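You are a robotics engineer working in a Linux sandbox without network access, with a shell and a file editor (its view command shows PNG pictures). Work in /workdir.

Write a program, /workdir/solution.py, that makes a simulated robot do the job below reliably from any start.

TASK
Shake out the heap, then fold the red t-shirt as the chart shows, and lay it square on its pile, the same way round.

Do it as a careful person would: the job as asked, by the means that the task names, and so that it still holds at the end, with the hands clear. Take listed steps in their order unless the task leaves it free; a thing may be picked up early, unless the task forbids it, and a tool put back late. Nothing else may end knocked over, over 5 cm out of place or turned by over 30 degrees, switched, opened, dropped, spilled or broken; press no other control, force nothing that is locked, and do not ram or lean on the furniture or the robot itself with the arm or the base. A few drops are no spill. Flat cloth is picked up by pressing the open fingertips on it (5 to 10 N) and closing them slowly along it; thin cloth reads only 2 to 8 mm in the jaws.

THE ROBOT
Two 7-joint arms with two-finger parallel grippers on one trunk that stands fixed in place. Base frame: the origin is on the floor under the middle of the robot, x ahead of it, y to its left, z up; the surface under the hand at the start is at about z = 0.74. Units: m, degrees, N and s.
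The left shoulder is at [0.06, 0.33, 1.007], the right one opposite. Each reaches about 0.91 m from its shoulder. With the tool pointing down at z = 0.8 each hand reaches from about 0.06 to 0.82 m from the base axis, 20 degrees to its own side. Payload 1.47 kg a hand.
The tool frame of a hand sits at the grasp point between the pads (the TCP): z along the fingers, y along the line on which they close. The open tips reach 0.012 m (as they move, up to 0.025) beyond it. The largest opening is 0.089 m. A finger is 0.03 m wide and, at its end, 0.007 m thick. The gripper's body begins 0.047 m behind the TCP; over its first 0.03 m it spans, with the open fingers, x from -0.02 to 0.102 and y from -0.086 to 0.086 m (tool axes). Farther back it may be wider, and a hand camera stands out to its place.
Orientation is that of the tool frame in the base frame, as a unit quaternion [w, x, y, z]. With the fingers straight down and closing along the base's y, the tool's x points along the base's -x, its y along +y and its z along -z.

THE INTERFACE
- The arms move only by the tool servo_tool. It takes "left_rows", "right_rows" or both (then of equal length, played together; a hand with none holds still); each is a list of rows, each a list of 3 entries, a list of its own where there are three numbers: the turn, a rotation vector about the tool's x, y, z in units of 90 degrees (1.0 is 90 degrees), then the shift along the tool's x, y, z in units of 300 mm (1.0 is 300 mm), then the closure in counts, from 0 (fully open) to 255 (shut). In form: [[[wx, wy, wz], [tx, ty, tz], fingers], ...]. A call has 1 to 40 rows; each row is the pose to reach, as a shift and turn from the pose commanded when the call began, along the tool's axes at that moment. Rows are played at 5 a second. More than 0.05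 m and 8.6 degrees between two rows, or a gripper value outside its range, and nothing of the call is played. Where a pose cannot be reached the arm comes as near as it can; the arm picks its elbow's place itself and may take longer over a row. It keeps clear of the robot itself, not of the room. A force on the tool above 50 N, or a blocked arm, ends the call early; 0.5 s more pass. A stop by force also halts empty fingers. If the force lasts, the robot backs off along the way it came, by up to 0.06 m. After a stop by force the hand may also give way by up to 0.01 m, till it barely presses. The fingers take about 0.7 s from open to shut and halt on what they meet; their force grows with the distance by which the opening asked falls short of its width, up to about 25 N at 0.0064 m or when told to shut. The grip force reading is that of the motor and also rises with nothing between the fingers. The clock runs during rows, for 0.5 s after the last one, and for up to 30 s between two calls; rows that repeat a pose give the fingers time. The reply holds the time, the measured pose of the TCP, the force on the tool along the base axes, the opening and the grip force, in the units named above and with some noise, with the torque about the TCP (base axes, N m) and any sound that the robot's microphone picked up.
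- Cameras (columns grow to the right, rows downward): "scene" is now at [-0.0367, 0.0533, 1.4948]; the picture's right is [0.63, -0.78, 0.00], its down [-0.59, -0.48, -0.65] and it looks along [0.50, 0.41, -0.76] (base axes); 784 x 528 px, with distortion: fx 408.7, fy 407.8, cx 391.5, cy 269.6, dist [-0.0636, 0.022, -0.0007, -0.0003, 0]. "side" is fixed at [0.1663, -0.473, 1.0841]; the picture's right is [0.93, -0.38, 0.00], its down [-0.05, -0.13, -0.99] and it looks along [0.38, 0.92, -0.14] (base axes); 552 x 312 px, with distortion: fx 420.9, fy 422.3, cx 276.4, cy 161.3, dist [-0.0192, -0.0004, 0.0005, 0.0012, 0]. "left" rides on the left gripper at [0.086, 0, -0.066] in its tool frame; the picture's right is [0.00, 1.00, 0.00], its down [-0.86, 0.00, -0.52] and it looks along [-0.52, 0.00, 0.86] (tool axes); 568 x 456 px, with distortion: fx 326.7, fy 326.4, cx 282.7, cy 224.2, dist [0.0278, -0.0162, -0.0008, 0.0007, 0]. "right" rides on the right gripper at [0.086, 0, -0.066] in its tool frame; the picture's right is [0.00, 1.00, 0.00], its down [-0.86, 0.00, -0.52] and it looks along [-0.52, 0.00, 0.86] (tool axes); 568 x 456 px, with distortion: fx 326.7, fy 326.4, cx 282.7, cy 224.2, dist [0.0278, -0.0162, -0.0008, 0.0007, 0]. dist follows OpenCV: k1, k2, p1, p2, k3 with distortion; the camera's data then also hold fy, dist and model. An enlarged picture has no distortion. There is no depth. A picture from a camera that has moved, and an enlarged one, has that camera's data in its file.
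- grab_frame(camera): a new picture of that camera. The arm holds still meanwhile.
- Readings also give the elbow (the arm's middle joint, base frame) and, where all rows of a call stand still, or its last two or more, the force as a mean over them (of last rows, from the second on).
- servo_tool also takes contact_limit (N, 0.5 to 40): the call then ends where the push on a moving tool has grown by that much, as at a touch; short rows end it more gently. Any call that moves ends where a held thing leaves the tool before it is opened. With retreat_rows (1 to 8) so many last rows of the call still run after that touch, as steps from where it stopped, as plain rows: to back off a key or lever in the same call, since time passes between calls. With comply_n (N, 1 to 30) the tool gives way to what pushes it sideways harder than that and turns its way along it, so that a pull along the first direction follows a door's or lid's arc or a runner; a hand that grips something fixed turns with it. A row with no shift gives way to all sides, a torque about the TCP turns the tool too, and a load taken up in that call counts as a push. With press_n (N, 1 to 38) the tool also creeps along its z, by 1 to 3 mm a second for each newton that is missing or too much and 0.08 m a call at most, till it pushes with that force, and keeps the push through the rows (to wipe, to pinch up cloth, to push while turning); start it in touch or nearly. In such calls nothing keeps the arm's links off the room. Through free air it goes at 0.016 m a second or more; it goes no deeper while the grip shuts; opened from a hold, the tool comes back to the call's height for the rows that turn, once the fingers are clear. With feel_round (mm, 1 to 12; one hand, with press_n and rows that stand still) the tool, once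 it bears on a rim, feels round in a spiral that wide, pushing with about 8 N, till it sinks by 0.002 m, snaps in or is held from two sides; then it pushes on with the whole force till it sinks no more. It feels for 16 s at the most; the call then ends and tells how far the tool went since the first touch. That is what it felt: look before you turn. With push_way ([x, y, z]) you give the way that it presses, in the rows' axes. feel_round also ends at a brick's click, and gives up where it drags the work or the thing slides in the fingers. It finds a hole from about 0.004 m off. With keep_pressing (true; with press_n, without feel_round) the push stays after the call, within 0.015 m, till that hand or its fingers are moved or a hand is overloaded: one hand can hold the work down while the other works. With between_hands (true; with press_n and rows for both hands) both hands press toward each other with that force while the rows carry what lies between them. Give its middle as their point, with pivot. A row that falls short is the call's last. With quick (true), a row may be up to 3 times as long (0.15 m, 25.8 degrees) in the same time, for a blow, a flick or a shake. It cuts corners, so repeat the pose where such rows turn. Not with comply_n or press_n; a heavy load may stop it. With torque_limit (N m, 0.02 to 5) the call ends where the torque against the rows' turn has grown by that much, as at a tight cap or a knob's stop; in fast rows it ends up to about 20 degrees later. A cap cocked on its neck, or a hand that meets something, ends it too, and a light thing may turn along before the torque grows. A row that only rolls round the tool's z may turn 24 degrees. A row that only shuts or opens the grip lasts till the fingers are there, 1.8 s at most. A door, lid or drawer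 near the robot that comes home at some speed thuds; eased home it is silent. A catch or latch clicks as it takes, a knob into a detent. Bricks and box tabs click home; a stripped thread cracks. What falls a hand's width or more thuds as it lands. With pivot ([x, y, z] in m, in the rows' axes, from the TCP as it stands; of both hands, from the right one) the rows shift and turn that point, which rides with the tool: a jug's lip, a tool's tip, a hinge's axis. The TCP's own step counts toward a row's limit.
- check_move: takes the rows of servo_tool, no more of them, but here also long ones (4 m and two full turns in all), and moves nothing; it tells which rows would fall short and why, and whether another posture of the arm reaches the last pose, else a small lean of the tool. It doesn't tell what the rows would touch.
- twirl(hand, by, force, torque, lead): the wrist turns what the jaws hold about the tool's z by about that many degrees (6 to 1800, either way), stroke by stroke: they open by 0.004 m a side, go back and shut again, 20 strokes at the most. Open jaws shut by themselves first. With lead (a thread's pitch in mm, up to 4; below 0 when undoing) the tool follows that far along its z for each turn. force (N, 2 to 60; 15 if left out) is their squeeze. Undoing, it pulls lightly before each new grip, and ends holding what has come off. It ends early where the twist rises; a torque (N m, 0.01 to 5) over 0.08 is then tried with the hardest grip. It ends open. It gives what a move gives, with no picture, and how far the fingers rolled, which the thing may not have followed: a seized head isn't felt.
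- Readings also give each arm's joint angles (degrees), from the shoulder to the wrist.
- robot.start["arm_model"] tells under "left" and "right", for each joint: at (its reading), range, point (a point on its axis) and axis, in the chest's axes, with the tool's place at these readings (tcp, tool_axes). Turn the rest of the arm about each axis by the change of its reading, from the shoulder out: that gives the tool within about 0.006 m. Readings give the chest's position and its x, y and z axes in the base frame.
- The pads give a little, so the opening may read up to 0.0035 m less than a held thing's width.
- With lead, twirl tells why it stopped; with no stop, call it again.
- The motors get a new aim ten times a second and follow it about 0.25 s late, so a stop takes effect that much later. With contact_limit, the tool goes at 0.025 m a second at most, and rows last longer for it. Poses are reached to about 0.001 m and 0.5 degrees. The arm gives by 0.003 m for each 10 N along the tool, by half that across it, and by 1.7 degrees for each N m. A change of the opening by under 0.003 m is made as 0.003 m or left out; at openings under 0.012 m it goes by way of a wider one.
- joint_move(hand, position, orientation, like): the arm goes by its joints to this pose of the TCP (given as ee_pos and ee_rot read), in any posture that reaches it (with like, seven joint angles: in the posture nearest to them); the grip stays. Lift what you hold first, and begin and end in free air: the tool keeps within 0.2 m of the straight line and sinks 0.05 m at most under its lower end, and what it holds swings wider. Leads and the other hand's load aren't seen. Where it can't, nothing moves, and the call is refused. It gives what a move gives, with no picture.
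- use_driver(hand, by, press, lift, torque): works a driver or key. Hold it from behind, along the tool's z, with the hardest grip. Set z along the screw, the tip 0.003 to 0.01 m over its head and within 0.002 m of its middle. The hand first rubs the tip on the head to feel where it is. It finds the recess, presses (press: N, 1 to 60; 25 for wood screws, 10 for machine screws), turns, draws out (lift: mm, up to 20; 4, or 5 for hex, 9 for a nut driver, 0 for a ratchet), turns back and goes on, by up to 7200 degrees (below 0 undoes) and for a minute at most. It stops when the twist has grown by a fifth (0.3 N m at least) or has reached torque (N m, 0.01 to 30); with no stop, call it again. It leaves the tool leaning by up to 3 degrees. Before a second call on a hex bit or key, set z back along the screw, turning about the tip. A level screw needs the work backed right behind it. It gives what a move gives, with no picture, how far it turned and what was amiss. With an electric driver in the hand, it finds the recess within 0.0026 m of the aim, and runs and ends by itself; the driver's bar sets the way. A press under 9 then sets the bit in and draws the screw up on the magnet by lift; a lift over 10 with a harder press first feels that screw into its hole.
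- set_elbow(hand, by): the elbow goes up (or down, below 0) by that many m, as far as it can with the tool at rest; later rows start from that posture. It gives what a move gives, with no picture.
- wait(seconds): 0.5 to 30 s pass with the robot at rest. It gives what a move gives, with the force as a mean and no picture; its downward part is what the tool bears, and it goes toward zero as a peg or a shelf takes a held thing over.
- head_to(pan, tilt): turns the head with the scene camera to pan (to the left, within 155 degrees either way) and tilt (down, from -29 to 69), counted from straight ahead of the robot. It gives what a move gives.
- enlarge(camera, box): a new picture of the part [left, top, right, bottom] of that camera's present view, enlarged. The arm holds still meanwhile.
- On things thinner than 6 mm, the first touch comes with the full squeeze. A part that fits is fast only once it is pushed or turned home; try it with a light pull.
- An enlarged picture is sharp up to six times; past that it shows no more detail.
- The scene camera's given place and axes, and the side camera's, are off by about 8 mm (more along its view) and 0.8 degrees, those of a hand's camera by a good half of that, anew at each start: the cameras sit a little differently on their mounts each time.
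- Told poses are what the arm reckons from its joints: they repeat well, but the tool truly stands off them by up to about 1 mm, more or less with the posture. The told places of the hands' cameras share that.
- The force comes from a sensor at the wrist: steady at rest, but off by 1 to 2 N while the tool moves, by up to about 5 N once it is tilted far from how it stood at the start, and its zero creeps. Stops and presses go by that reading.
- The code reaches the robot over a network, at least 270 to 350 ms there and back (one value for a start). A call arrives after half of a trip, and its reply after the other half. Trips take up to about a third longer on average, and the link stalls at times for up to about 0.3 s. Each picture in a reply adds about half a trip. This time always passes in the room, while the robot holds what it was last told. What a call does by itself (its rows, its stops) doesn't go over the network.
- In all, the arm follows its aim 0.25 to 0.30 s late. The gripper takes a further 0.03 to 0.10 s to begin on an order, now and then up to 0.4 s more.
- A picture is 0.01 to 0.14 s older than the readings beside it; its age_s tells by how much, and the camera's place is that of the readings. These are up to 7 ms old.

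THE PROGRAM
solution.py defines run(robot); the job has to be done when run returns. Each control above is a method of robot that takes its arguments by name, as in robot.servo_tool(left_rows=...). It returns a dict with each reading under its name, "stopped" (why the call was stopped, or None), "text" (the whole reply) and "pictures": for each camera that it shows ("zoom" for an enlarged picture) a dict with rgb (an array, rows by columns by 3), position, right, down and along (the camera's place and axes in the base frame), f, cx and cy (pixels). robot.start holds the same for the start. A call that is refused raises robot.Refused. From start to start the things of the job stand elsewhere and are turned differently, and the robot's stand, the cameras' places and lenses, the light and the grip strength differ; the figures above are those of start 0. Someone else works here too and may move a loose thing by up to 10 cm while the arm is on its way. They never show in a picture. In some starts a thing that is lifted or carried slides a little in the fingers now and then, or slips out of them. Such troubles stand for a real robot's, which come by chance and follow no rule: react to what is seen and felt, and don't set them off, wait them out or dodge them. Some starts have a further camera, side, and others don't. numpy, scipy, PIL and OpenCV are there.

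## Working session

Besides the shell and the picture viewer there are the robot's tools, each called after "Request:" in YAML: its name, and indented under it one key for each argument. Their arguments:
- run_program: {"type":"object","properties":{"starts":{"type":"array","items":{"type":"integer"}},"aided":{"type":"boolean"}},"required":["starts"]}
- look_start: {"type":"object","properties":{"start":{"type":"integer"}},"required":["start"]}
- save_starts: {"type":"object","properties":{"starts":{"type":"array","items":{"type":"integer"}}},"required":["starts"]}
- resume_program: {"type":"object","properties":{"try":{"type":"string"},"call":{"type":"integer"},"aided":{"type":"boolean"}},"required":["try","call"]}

Start 0 reads:
time: 0.0
left_ee_pos: [0.3899, 0.455, 1.0655]
left_ee_rot: [0.0, 0.0, 1.0, 0.0]
left_ft_force: [0.0, 0.0, 0.0]
left_torque: [0.0, 0.0, 0.0]
left_opening: 0.0889
left_grip_force: 0.0
left_joint angles: [-34.0, -25.1, 10.5, 124.5, 4.5, 80.2, 154.7]
left_elbow: [0.0011, 0.2791, 1.2941]
right_ee_pos: [0.462, 0.03, 1.0606]
right_ee_rot: [0.0, 0.0, 1.0, 0.0]
right_ft_force: [0.0, 0.0, 0.0]
right_torque: [0.0, 0.0, 0.0]
right_opening: 0.0889
right_grip_force: 0.0
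right_joint angles: [34.3, 12.3, 8.8, 86.4, -1.9, 81.4, -136.9]
right_elbow: [0.149, -0.26, 1.2822]
chest position: [-0.0001, 0.0001, 1.0071]
chest axes: [[1.0, 0.0, 0.0], [0.0, 1.0, 0.0], [0.0, 0.0, 1.0]]
head pan, tilt: [39.2, 49.6]
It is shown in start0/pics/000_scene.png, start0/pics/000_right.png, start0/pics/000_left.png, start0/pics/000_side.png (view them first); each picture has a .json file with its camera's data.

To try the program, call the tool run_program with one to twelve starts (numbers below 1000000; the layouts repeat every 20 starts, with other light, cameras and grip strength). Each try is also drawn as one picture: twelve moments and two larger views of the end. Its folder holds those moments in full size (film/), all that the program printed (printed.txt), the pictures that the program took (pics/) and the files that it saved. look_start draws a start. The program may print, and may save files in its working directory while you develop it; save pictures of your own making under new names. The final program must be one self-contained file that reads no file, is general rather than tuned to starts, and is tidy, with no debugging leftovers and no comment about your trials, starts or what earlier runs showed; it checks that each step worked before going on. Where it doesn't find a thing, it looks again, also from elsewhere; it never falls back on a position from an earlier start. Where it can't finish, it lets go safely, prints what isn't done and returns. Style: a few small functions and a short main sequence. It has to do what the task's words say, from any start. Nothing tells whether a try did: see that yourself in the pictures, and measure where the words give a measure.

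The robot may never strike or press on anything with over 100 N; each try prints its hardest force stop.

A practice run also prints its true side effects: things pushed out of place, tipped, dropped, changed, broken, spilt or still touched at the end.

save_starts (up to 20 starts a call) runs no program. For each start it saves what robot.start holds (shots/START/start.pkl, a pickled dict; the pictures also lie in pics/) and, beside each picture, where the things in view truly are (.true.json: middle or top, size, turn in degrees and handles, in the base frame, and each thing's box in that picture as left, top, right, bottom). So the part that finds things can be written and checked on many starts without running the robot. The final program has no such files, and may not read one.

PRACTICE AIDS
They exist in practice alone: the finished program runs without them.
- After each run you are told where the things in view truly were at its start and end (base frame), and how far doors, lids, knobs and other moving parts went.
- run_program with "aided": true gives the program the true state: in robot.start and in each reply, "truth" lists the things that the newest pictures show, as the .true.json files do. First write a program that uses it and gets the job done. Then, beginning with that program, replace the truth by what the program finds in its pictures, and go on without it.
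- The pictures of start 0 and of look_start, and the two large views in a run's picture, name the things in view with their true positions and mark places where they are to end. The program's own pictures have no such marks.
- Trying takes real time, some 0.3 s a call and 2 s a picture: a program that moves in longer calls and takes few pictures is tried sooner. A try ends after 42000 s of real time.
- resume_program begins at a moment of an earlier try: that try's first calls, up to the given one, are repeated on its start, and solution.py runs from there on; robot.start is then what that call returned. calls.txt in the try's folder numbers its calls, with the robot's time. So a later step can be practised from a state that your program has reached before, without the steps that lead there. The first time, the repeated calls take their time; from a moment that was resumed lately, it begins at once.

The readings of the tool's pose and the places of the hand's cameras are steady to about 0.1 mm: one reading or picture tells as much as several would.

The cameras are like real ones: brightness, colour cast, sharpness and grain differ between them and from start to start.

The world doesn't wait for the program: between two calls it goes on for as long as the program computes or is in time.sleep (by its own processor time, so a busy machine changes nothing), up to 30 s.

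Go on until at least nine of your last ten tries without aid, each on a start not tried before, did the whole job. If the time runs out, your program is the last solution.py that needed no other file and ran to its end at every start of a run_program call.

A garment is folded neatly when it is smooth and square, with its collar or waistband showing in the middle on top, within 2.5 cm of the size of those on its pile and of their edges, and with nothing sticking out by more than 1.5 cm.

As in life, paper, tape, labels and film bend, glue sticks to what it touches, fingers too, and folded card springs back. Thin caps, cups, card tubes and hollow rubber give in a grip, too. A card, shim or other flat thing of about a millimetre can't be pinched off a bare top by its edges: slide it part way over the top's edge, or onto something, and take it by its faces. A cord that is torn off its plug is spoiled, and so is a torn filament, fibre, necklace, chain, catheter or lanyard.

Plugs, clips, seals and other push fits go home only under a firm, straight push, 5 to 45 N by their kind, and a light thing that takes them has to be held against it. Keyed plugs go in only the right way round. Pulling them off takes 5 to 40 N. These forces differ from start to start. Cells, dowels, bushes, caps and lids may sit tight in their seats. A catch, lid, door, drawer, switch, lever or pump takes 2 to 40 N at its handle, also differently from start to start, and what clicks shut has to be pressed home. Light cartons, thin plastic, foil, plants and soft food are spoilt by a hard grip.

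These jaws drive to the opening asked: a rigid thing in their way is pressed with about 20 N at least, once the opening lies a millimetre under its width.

```bash
cd /workdir; ls -laR . | head -50; cat start0/pics/*.json; nproc; free -g; python3 -c "import numpy, scipy, cv2, PIL; print(numpy.__version__, scipy.__version__, cv2.__version__, PIL.__version__)"; pip list 2>/dev/null
```

```text
.:
total 16
drwxr-xr-x  4 agent agent 4096 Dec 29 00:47 .
drwxr-xr-x 22 root  root  4096 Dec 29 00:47 ..
drwxr-xr-x  2 agent agent 4096 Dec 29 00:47 pics
drwxr-xr-x  3 agent agent 4096 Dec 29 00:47 start0

./pics:
total 8
drwxr-xr-x 2 agent agent 4096 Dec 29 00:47 .
drwxr-xr-x 4 agent agent 4096 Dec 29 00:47 ..

./start0:
total 12
drwxr-xr-x 3 agent agent 4096 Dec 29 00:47 .
drwxr-xr-x 4 agent agent 4096 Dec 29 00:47 ..
drwxr-xr-x 2 agent agent 4096 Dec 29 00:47 pics

./start0/pics:
total 1432
drwxr-xr-x 2 agent agent   4096 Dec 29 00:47 .
drwxr-xr-x 3 agent agent   4096 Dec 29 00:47 ..
-rw-r--r-- 1 agent agent    273 Jan  1  1970 000_left.json
-rw-r--r-- 1 agent agent 318211 Jan  1  1970 000_left.png
-rw-r--r-- 1 agent agent    274 Jan  1  1970 000_right.json
-rw-r--r-- 1 agent agent 284292 Jan  1  1970 000_right.png
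-rw-r--r-- 1 agent agent    273 Jan  1  1970 000_scene.json
-rw-r--r-- 1 agent agent 602401 Jan  1  1970 000_scene.png
-rw-r--r-- 1 agent agent    276 Jan  1  1970 000_side.json
-rw-r--r-- 1 agent agent 225910 Jan  1  1970 000_side.png
{"position": [0.3034, 0.4559, 1.1318], "right": [0.0007, 1.0, 0.0008], "down": [0.8555, -0.001, 0.5179], "along": [0.5179, 0.0003, -0.8555], "f": 326.7, "cx": 282.7, "cy": 224.2, "fy": 326.4, "dist": [0.0278, -0.0162, -0.0008, 0.0007, 0], "model": "radial", "age_s": 0.044}{"position": [0.3745, 0.0291, 1.1266], "right": [0.0001, 1.0, 0.0004], "down": [0.8557, -0.0002, 0.5175], "along": [0.5175, 0.0003, -0.8557], "f": 326.7, "cx": 282.7, "cy": 224.2, "fy": 326.4, "dist": [0.0278, -0.0162, -0.0008, 0.0007, 0], "model": "radial", "age_s": 0.018}{"position": [-0.0367, 0.0533, 1.4948], "right": [0.632, -0.775, 0.0], "down": [-0.5898, -0.481, -0.6487], "along": [0.5027, 0.41, -0.7611], "f": 408.7, "cx": 391.5, "cy": 269.6, "fy": 407.8, "dist": [-0.0636, 0.022, -0.0007, -0.0003, 0], "model": "radial", "age_s": 0.031}{"position": [0.1663, -0.473, 1.0841], "right": [0.9254, -0.379, 0.0], "down": [-0.0544, -0.1329, -0.9896], "along": [0.3751, 0.9158, -0.1436], "f": 420.9, "cx": 276.4, "cy": 161.3, "fy": 422.3, "dist": [-0.0192, -0.0004, 0.0005, 0.0012, 0], "model": "radial", "age_s": 0.065}2
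               total        used        free      shared  buff/cache   available
Mem:               3           0           3           0           0           3
Swap:              0           0           0
2.3.5 1.16.1 4.12.0 12.3.0
```

View /workdir/start0/pics/000_scene.png

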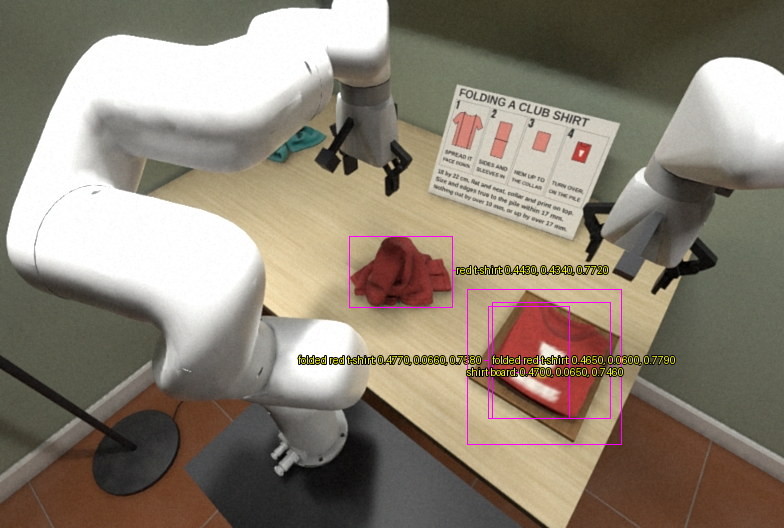

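View /workdir/start0/pics/000_right.png

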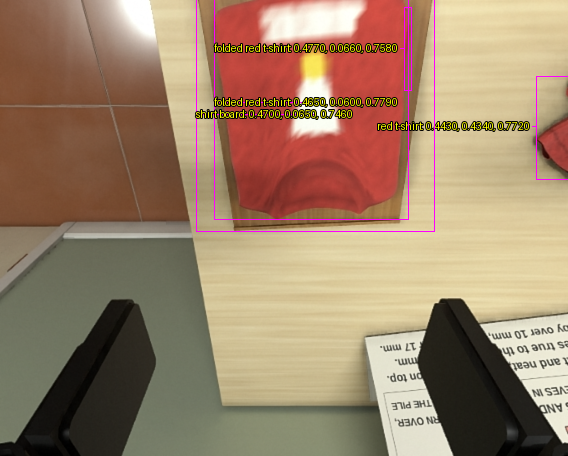

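View /workdir/start0/pics/000_left.png

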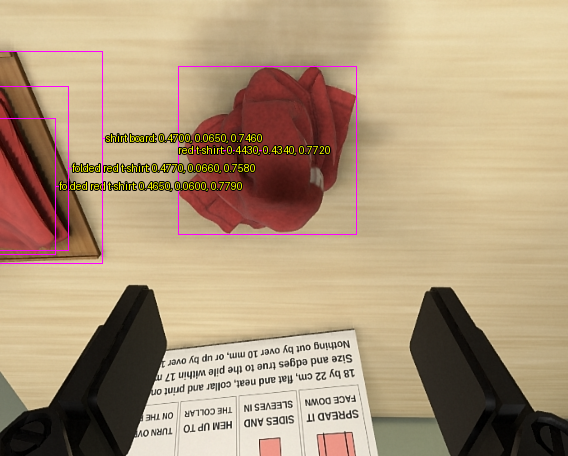

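View /workdir/start0/pics/000_side.png

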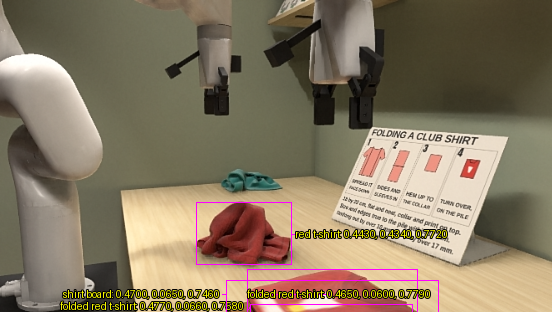

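Request:
save_starts:
  starts: [0,1,2,3,4,5,6,7,8,9,10,11,12,13,14,15,16,17,18,19]

```text
shots/0: start.pkl, pics/000_scene.true.json, pics/000_right.true.json, pics/000_left.true.json, pics/000_side.true.json
shots/1: start.pkl, pics/000_scene.true.json, pics/000_right.true.json, pics/000_left.true.json, pics/000_side.true.json
shots/2: start.pkl, pics/000_scene.true.json, pics/000_right.true.json, pics/000_left.true.json, pics/000_side.true.json
shots/3: start.pkl, pics/000_scene.true.json, pics/000_right.true.json, pics/000_left.true.json, pics/000_side.true.json
shots/4: start.pkl, pics/000_scene.true.json, pics/000_right.true.json, pics/000_left.true.json, pics/000_side.true.json
shots/5: start.pkl, pics/000_scene.true.json, pics/000_right.true.json, pics/000_left.true.json, pics/000_side.true.json
shots/6: start.pkl, pics/000_scene.true.json, pics/000_right.true.json, pics/000_left.true.json, pics/000_side.true.json
shots/7: start.pkl, pics/000_scene.true.json, pics/000_right.true.json, pics/000_left.true.json, pics/000_side.true.json
shots/8: start.pkl, pics/000_scene.true.json, pics/000_right.true.json, pics/000_left.true.json, pics/000_side.true.json
shots/9: start.pkl, pics/000_scene.true.json, pics/000_right.true.json, pics/000_left.true.json, pics/000_side.true.json
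shots/10: start.pkl, pics/000_scene.true.json, pics/000_right.true.json, pics/000_left.true.json, pics/000_side.true.json
shots/11: start.pkl, pics/000_scene.true.json, pics/000_right.true.json, pics/000_left.true.json, pics/000_side.true.json
shots/12: start.pkl, pics/000_scene.true.json, pics/000_right.true.json, pics/000_left.true.json, pics/000_side.true.json
shots/13: start.pkl, pics/000_scene.true.json, pics/000_right.true.json, pics/000_left.true.json, pics/000_side.true.json
shots/14: start.pkl, pics/000_scene.true.json, pics/000_right.true.json, pics/000_left.true.json, pics/000_side.true.json
shots/15: start.pkl, pics/000_scene.true.json, pics/000_right.true.json, pics/000_left.true.json, pics/000_side.true.json
shots/16: start.pkl, pics/000_scene.true.json, pics/000_right.true.json, pics/000_left.true.json, pics/000_side.true.json
shots/17: start.pkl, pics/000_scene.true.json, pics/000_right.true.json, pics/000_left.true.json, pics/000_side.true.json
shots/18: start.pkl, pics/000_scene.true.json, pics/000_right.true.json, pics/000_left.true.json, pics/000_side.true.json
shots/19: start.pkl, pics/000_scene.true.json, pics/000_right.true.json, pics/000_left.true.json, pics/000_side.true.json
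```

```bash
cd /workdir; ls shots/0 shots/0/pics; cat shots/0/pics/*.true.json; python3 -c "
import pickle
s=pickle.load(open('shots/0/start.pkl','rb'))
for k,v in s.items():
    if k=='pictures':
        for c,p in v.items(): print(c,{a:(b if a!='rgb' else b.shape) for a,b in p.items()})
    else: print(k,':',v)
"
mkdir -p dev; cat > dev/mont.py <<'E'
import sys, cv2, numpy as np
def mont(files, out, cols=3, w=520, labels=None):
    ims=[]
    for i,f in enumerate(files):
        im=cv2.imread(f) if isinstance(f,str) else f
        h=int(im.shape[0]*w/im.shape[1]); im=cv2.resize(im,(w,h),interpolation=cv2.INTER_AREA)
        lab = labels[i] if labels else (f[-28:] if isinstance(f,str) else str(i))
        cv2.putText(im,lab,(4,14),cv2.FONT_HERSHEY_SIMPLEX,0.45,(0,0,0),3); cv2.putText(im,lab,(4,14),cv2.FONT_HERSHEY_SIMPLEX,0.45,(0,255,255),1)
        ims.append(im)
    H=max(i.shape[0] for i in ims)
    rows=(len(ims)+cols-1)//cols
    M=np.zeros((rows*H,cols*w,3),np.uint8)
    for i,im in enumerate(ims):
        M[(i//cols)*H:(i//cols)*H+im.shape[0],(i%cols)*w:(i%cols+1)*w]=im
    cv2.imwrite(out,M)
if __name__=='__main__':
    mont(sys.argv[4:],sys.argv[1],int(sys.argv[2]),int(sys.argv[3]))
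E
python3 dev/mont.py dev/m1.png 3 600 $(for i in 0 1 2 3 4 5 6 7 8 9 10 11; do echo shots/$i/pics/000_scene.png; done)
python3 dev/mont.py dev/m2.png 3 600 $(for i in 12 13 14 15 16 17 18 19; do echo shots/$i/pics/000_scene.png; done)
```

```text
shots/0:
pics
start.pkl

shots/0/pics:
000_left.json
000_left.png
000_left.true.json
000_right.json
000_right.png
000_right.true.json
000_scene.json
000_scene.png
000_scene.true.json
000_side.json
000_side.png
000_side.true.json
{"time_s": 0.0, "things": [{"name": "red t-shirt", "centre": [0.443, 0.434, 0.772], "corners": [[0.342, 0.485, 0.744], [0.491, 0.317, 0.748], [0.541, 0.39, 0.742], [0.372, 0.534, 0.744]], "top_z": 0.851, "own_corners": [[0.364, 0.43, 0.741], [0.436, 0.439, 0.741], [0.492, 0.336, 0.741], [0.388, 0.511, 0.741]], "lies_open": 0.2, "neck": [0.527, 0.412, 0.745], "box": [178, 66, 356, 234]}, {"name": "folded red t-shirt", "centre": [0.465, 0.06, 0.779], "size": [0.189, 0.229, 0.021], "yaw": -86.0, "tilt": 0, "foot_top_z": [0.769, 0.79], "box": [-10, 118, 55, 254]}, {"name": "folded red t-shirt", "centre": [0.477, 0.066, 0.758], "size": [0.189, 0.229, 0.021], "yaw": -89.0, "tilt": 0, "foot_top_z": [0.746, 0.77], "box": [-10, 86, 68, 250]}, {"name": "shirt board", "centre": [0.47, 0.065, 0.746], "size": [0.22, 0.27, 0.012], "yaw": -87.0, "tilt": 0, "foot_top_z": [0.74, 0.752], "box": [-10, 51, 102, 263]}]}{"time_s": 0.0, "things": [{"name": "red t-shirt", "centre": [0.443, 0.434, 0.772], "corners": [[0.342, 0.485, 0.744], [0.491, 0.317, 0.748], [0.541, 0.39, 0.742], [0.372, 0.534, 0.744]], "top_z": 0.851, "own_corners": [[0.364, 0.43, 0.741], [0.436, 0.439, 0.741], [0.492, 0.336, 0.741], [0.388, 0.511, 0.741]], "lies_open": 0.2, "neck": [0.527, 0.412, 0.745], "box": [536, 76, 577, 179]}, {"name": "folded red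 t-shirt", "centre": [0.465, 0.06, 0.779], "size": [0.189, 0.229, 0.021], "yaw": -86.0, "tilt": 0, "foot_top_z": [0.769, 0.79], "box": [214, -10, 408, 219]}, {"name": "folded red t-shirt", "centre": [0.477, 0.066, 0.758], "size": [0.189, 0.229, 0.021], "yaw": -89.0, "tilt": 0, "foot_top_z": [0.746, 0.77], "box": [404, 7, 411, 90]}, {"name": "shirt board", "centre": [0.47, 0.065, 0.746], "size": [0.22, 0.27, 0.012], "yaw": -87.0, "tilt": 0, "foot_top_z": [0.74, 0.752], "box": [196, -10, 434, 231]}]}{"time_s": 0.0, "things": [{"name": "red t-shirt", "centre": [0.443, 0.434, 0.772], "corners": [[0.342, 0.485, 0.744], [0.491, 0.317, 0.748], [0.541, 0.39, 0.742], [0.372, 0.534, 0.744]], "top_z": 0.851, "own_corners": [[0.364, 0.43, 0.741], [0.436, 0.439, 0.741], [0.492, 0.336, 0.741], [0.388, 0.511, 0.741]], "lies_open": 0.2, "neck": [0.527, 0.412, 0.745], "box": [349, 236, 452, 307]}, {"name": "folded red t-shirt", "centre": [0.465, 0.06, 0.779], "size": [0.189, 0.229, 0.021], "yaw": -86.0, "tilt": 0, "foot_top_z": [0.769, 0.79], "box": [492, 302, 610, 418]}, {"name": "folded red t-shirt", "centre": [0.477, 0.066, 0.758], "size": [0.189, 0.229, 0.021], "yaw": -89.0, "tilt": 0, "foot_top_z": [0.746, 0.77], "box": [488, 306, 569, 418]}, {"name": "shirt board", "centre": [0.47, 0.065, 0.746], "size": [0.22, 0.27, 0.012], "yaw": -87.0, "tilt": 0, "foot_top_z": [0.74, 0.752], "box": [467, 289, 621, 444]}]}{"time_s": 0.0, "things": [{"name": "red t-shirt", "centre": [0.443, 0.434, 0.772], "corners": [[0.342, 0.485, 0.744], [0.491, 0.317, 0.748], [0.541, 0.39, 0.742], [0.372, 0.534, 0.744]], "top_z": 0.851, "own_corners": [[0.364, 0.43, 0.741], [0.436, 0.439, 0.741], [0.492, 0.336, 0.741], [0.388, 0.511, 0.741]], "lies_open": 0.2, "neck": [0.527, 0.412, 0.745], "box": [196, 202, 291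, 264]}, {"name": "folded red t-shirt", "centre": [0.465, 0.06, 0.779], "size": [0.189, 0.229, 0.021], "yaw": -86.0, "tilt": 0, "foot_top_z": [0.769, 0.79], "box": [247, 269, 417, 325]}, {"name": "folded red t-shirt", "centre": [0.477, 0.066, 0.758], "size": [0.189, 0.229, 0.021], "yaw": -89.0, "tilt": 0, "foot_top_z": [0.746, 0.77], "box": [250, 304, 412, 325]}, {"name": "shirt board", "centre": [0.47, 0.065, 0.746], "size": [0.22, 0.27, 0.012], "yaw": -87.0, "tilt": 0, "foot_top_z": [0.74, 0.752], "box": [226, 280, 438, 325]}]}stopped : None
text : time: 0.0
left_ee_pos: [0.3899, 0.455, 1.0655]
left_ee_rot: [0.0, 0.0, 1.0, 0.0]
left_ft_force: [0.0, 0.0, 0.0]
left_torque: [0.0, 0.0, 0.0]
left_opening: 0.0889
left_grip_force: 0.0
left_joint angles: [-34.0, -25.1, 10.5, 124.5, 4.5, 80.2, 154.7]
left_elbow: [0.0011, 0.2791, 1.2941]
right_ee_pos: [0.462, 0.03, 1.0606]
right_ee_rot: [0.0, 0.0, 1.0, 0.0]
right_ft_force: [0.0, 0.0, 0.0]
right_torque: [0.0, 0.0, 0.0]
right_opening: 0.0889
right_grip_force: 0.0
right_joint angles: [34.3, 12.3, 8.8, 86.4, -1.9, 81.4, -136.9]
right_elbow: [0.149, -0.26, 1.2822]
chest position: [-0.0001, 0.0001, 1.0071]
chest axes: [[1.0, 0.0, 0.0], [0.0, 1.0, 0.0], [0.0, 0.0, 1.0]]
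head pan, tilt: [39.2, 49.6]
time : 0.0
left_ee_pos : [0.3899, 0.455, 1.0655]
left_ee_rot : [0.0, 0.0, 1.0, 0.0]
left_ft_force : [0.0, 0.0, 0.0]
left_torque : [0.0, 0.0, 0.0]
left_opening : 0.0889
left_grip_force : 0.0
left_joint angles : [-34.0, -25.1, 10.5, 124.5, 4.5, 80.2, 154.7]
left_elbow : [0.0011, 0.2791, 1.2941]
right_ee_pos : [0.462, 0.03, 1.0606]
right_ee_rot : [0.0, 0.0, 1.0, 0.0]
right_ft_force : [0.0, 0.0, 0.0]
right_torque : [0.0, 0.0, 0.0]
right_opening : 0.0889
right_grip_force : 0.0
right_joint angles : [34.3, 12.3, 8.8, 86.4, -1.9, 81.4, -136.9]
right_elbow : [0.149, -0.26, 1.2822]
chest position : [-0.0001, 0.0001, 1.0071]
chest axes : [[1.0, 0.0, 0.0], [0.0, 1.0, 0.0], [0.0, 0.0, 1.0]]
head pan, tilt : [39.2, 49.6]
scene {'position': array([-0.0367,  0.0533,  1.4948]), 'right': array([ 0.632, -0.775,  0.   ]), 'down': array([-0.5898, -0.481 , -0.6487]), 'along': array([ 0.5027,  0.41  , -0.7611]), 'f': 408.7, 'cx': 391.5, 'cy': 269.6, 'fy': 407.8, 'dist': array([-0.0636,  0.022 , -0.0007, -0.0003,  0.    ]), 'model': 'radial', 'age_s': 0.031, 'rgb': (528, 784, 3)}
right {'position': array([0.3745, 0.0291, 1.1266]), 'right': array([1.e-04, 1.e+00, 4.e-04]), 'down': array([ 8.557e-01, -2.000e-04,  5.175e-01]), 'along': array([ 5.175e-01,  3.000e-04, -8.557e-01]), 'f': 326.7, 'cx': 282.7, 'cy': 224.2, 'fy': 326.4, 'dist': array([ 0.0278, -0.0162, -0.0008,  0.0007,  0.    ]), 'model': 'radial', 'age_s': 0.018, 'rgb': (456, 568, 3)}
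left {'position': array([0.3034, 0.4559, 1.1318]), 'right': array([7.e-04, 1.e+00, 8.e-04]), 'down': array([ 0.8555, -0.001 ,  0.5179]), 'along': array([ 5.179e-01,  3.000e-04, -8.555e-01]), 'f': 326.7, 'cx': 282.7, 'cy': 224.2, 'fy': 326.4, 'dist': array([ 0.0278, -0.0162, -0.0008,  0.0007,  0.    ]), 'model': 'radial', 'age_s': 0.044, 'rgb': (456, 568, 3)}
side {'position': array([ 0.1663, -0.473 ,  1.0841]), 'right': array([ 0.9254, -0.379 ,  0.    ]), 'down': array([-0.0544, -0.1329, -0.9896]), 'along': array([ 0.3751,  0.9158, -0.1436]), 'f': 420.9, 'cx': 276.4, 'cy': 161.3, 'fy': 422.3, 'dist': array([-0.0192, -0.0004,  0.0005,  0.0012,  0.    ]), 'model': 'radial', 'age_s': 0.065, 'rgb': (312, 552, 3)}
arm_model : {'left': {'at': [-34.02, -25.07, 10.53, 124.47, 4.51, 80.21, 154.74], 'range': [[-175.0, 175.0], [-116.0, 118.0], [-175.0, 175.0], [-3.0, 181.0], [-175.0, 175.0], [-95.0, 178.0], [-175.0, 175.0]], 'point': [[0.06, 0.33, 0.0], [0.06, 0.33, 0.0], [-0.0429, 0.2605, 0.2654], [0.0012, 0.2788, 0.2873], [0.321, 0.4227, 0.3055], [0.321, 0.4227, 0.3055], [0.3898, 0.4551, 0.2085]], 'axis': [[0.0, 0.0, -1.0], [-0.5594, 0.8289, 0.0], [0.3512, 0.237, -0.9058], [-0.4128, 0.9075, 0.0774], [-0.8916, -0.42, 0.1692], [-0.4262, 0.9046, -0.0002], [-0.0008, -0.0002, 1.0]], 'slides': [False, False, False, False, False, False, False], 'tcp': [0.39, 0.4551, 0.0587], 'tool_axes': [[-1.0, 0.0007, -0.0009], [0.0007, 1.0, 0.0002], [0.0008, 0.0002, -1.0]]}, 'right': {'at': [34.31, 12.35, 8.76, 86.41, -1.9, 81.38, -136.85], 'range': [[-175.0, 175.0], [-116.0, 118.0], [-175.0, 175.0], [-3.0, 181.0], [-175.0, 175.0], [-95.0, 178.0], [-175.0, 175.0]], 'point': [[0.06, -0.33, 0.0], [0.06, -0.33, 0.0], [0.1117, -0.2947, 0.2862], [0.1491, -0.2595, 0.2751], [0.4064, -0.0218, 0.3005], [0.4064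, -0.0218, 0.3005], [0.4618, 0.0301, 0.2035]], 'axis': [[0.0, 0.0, 1.0], [-0.5636, 0.826, 0.0], [0.1766, 0.1205, 0.9769], [-0.68, 0.7325, 0.0326], [0.7213, 0.6762, -0.1497], [-0.684, 0.7295, -0.0003], [0.0003, -0.0001, -1.0]], 'slides': [False, False, False, False, False, False, False], 'tcp': [0.4619, 0.0301, 0.0537], 'tool_axes': [[-1.0, -0.0001, -0.0003], [-0.0001, 1.0, -0.0001], [0.0003, -0.0001, -1.0]]}}
```

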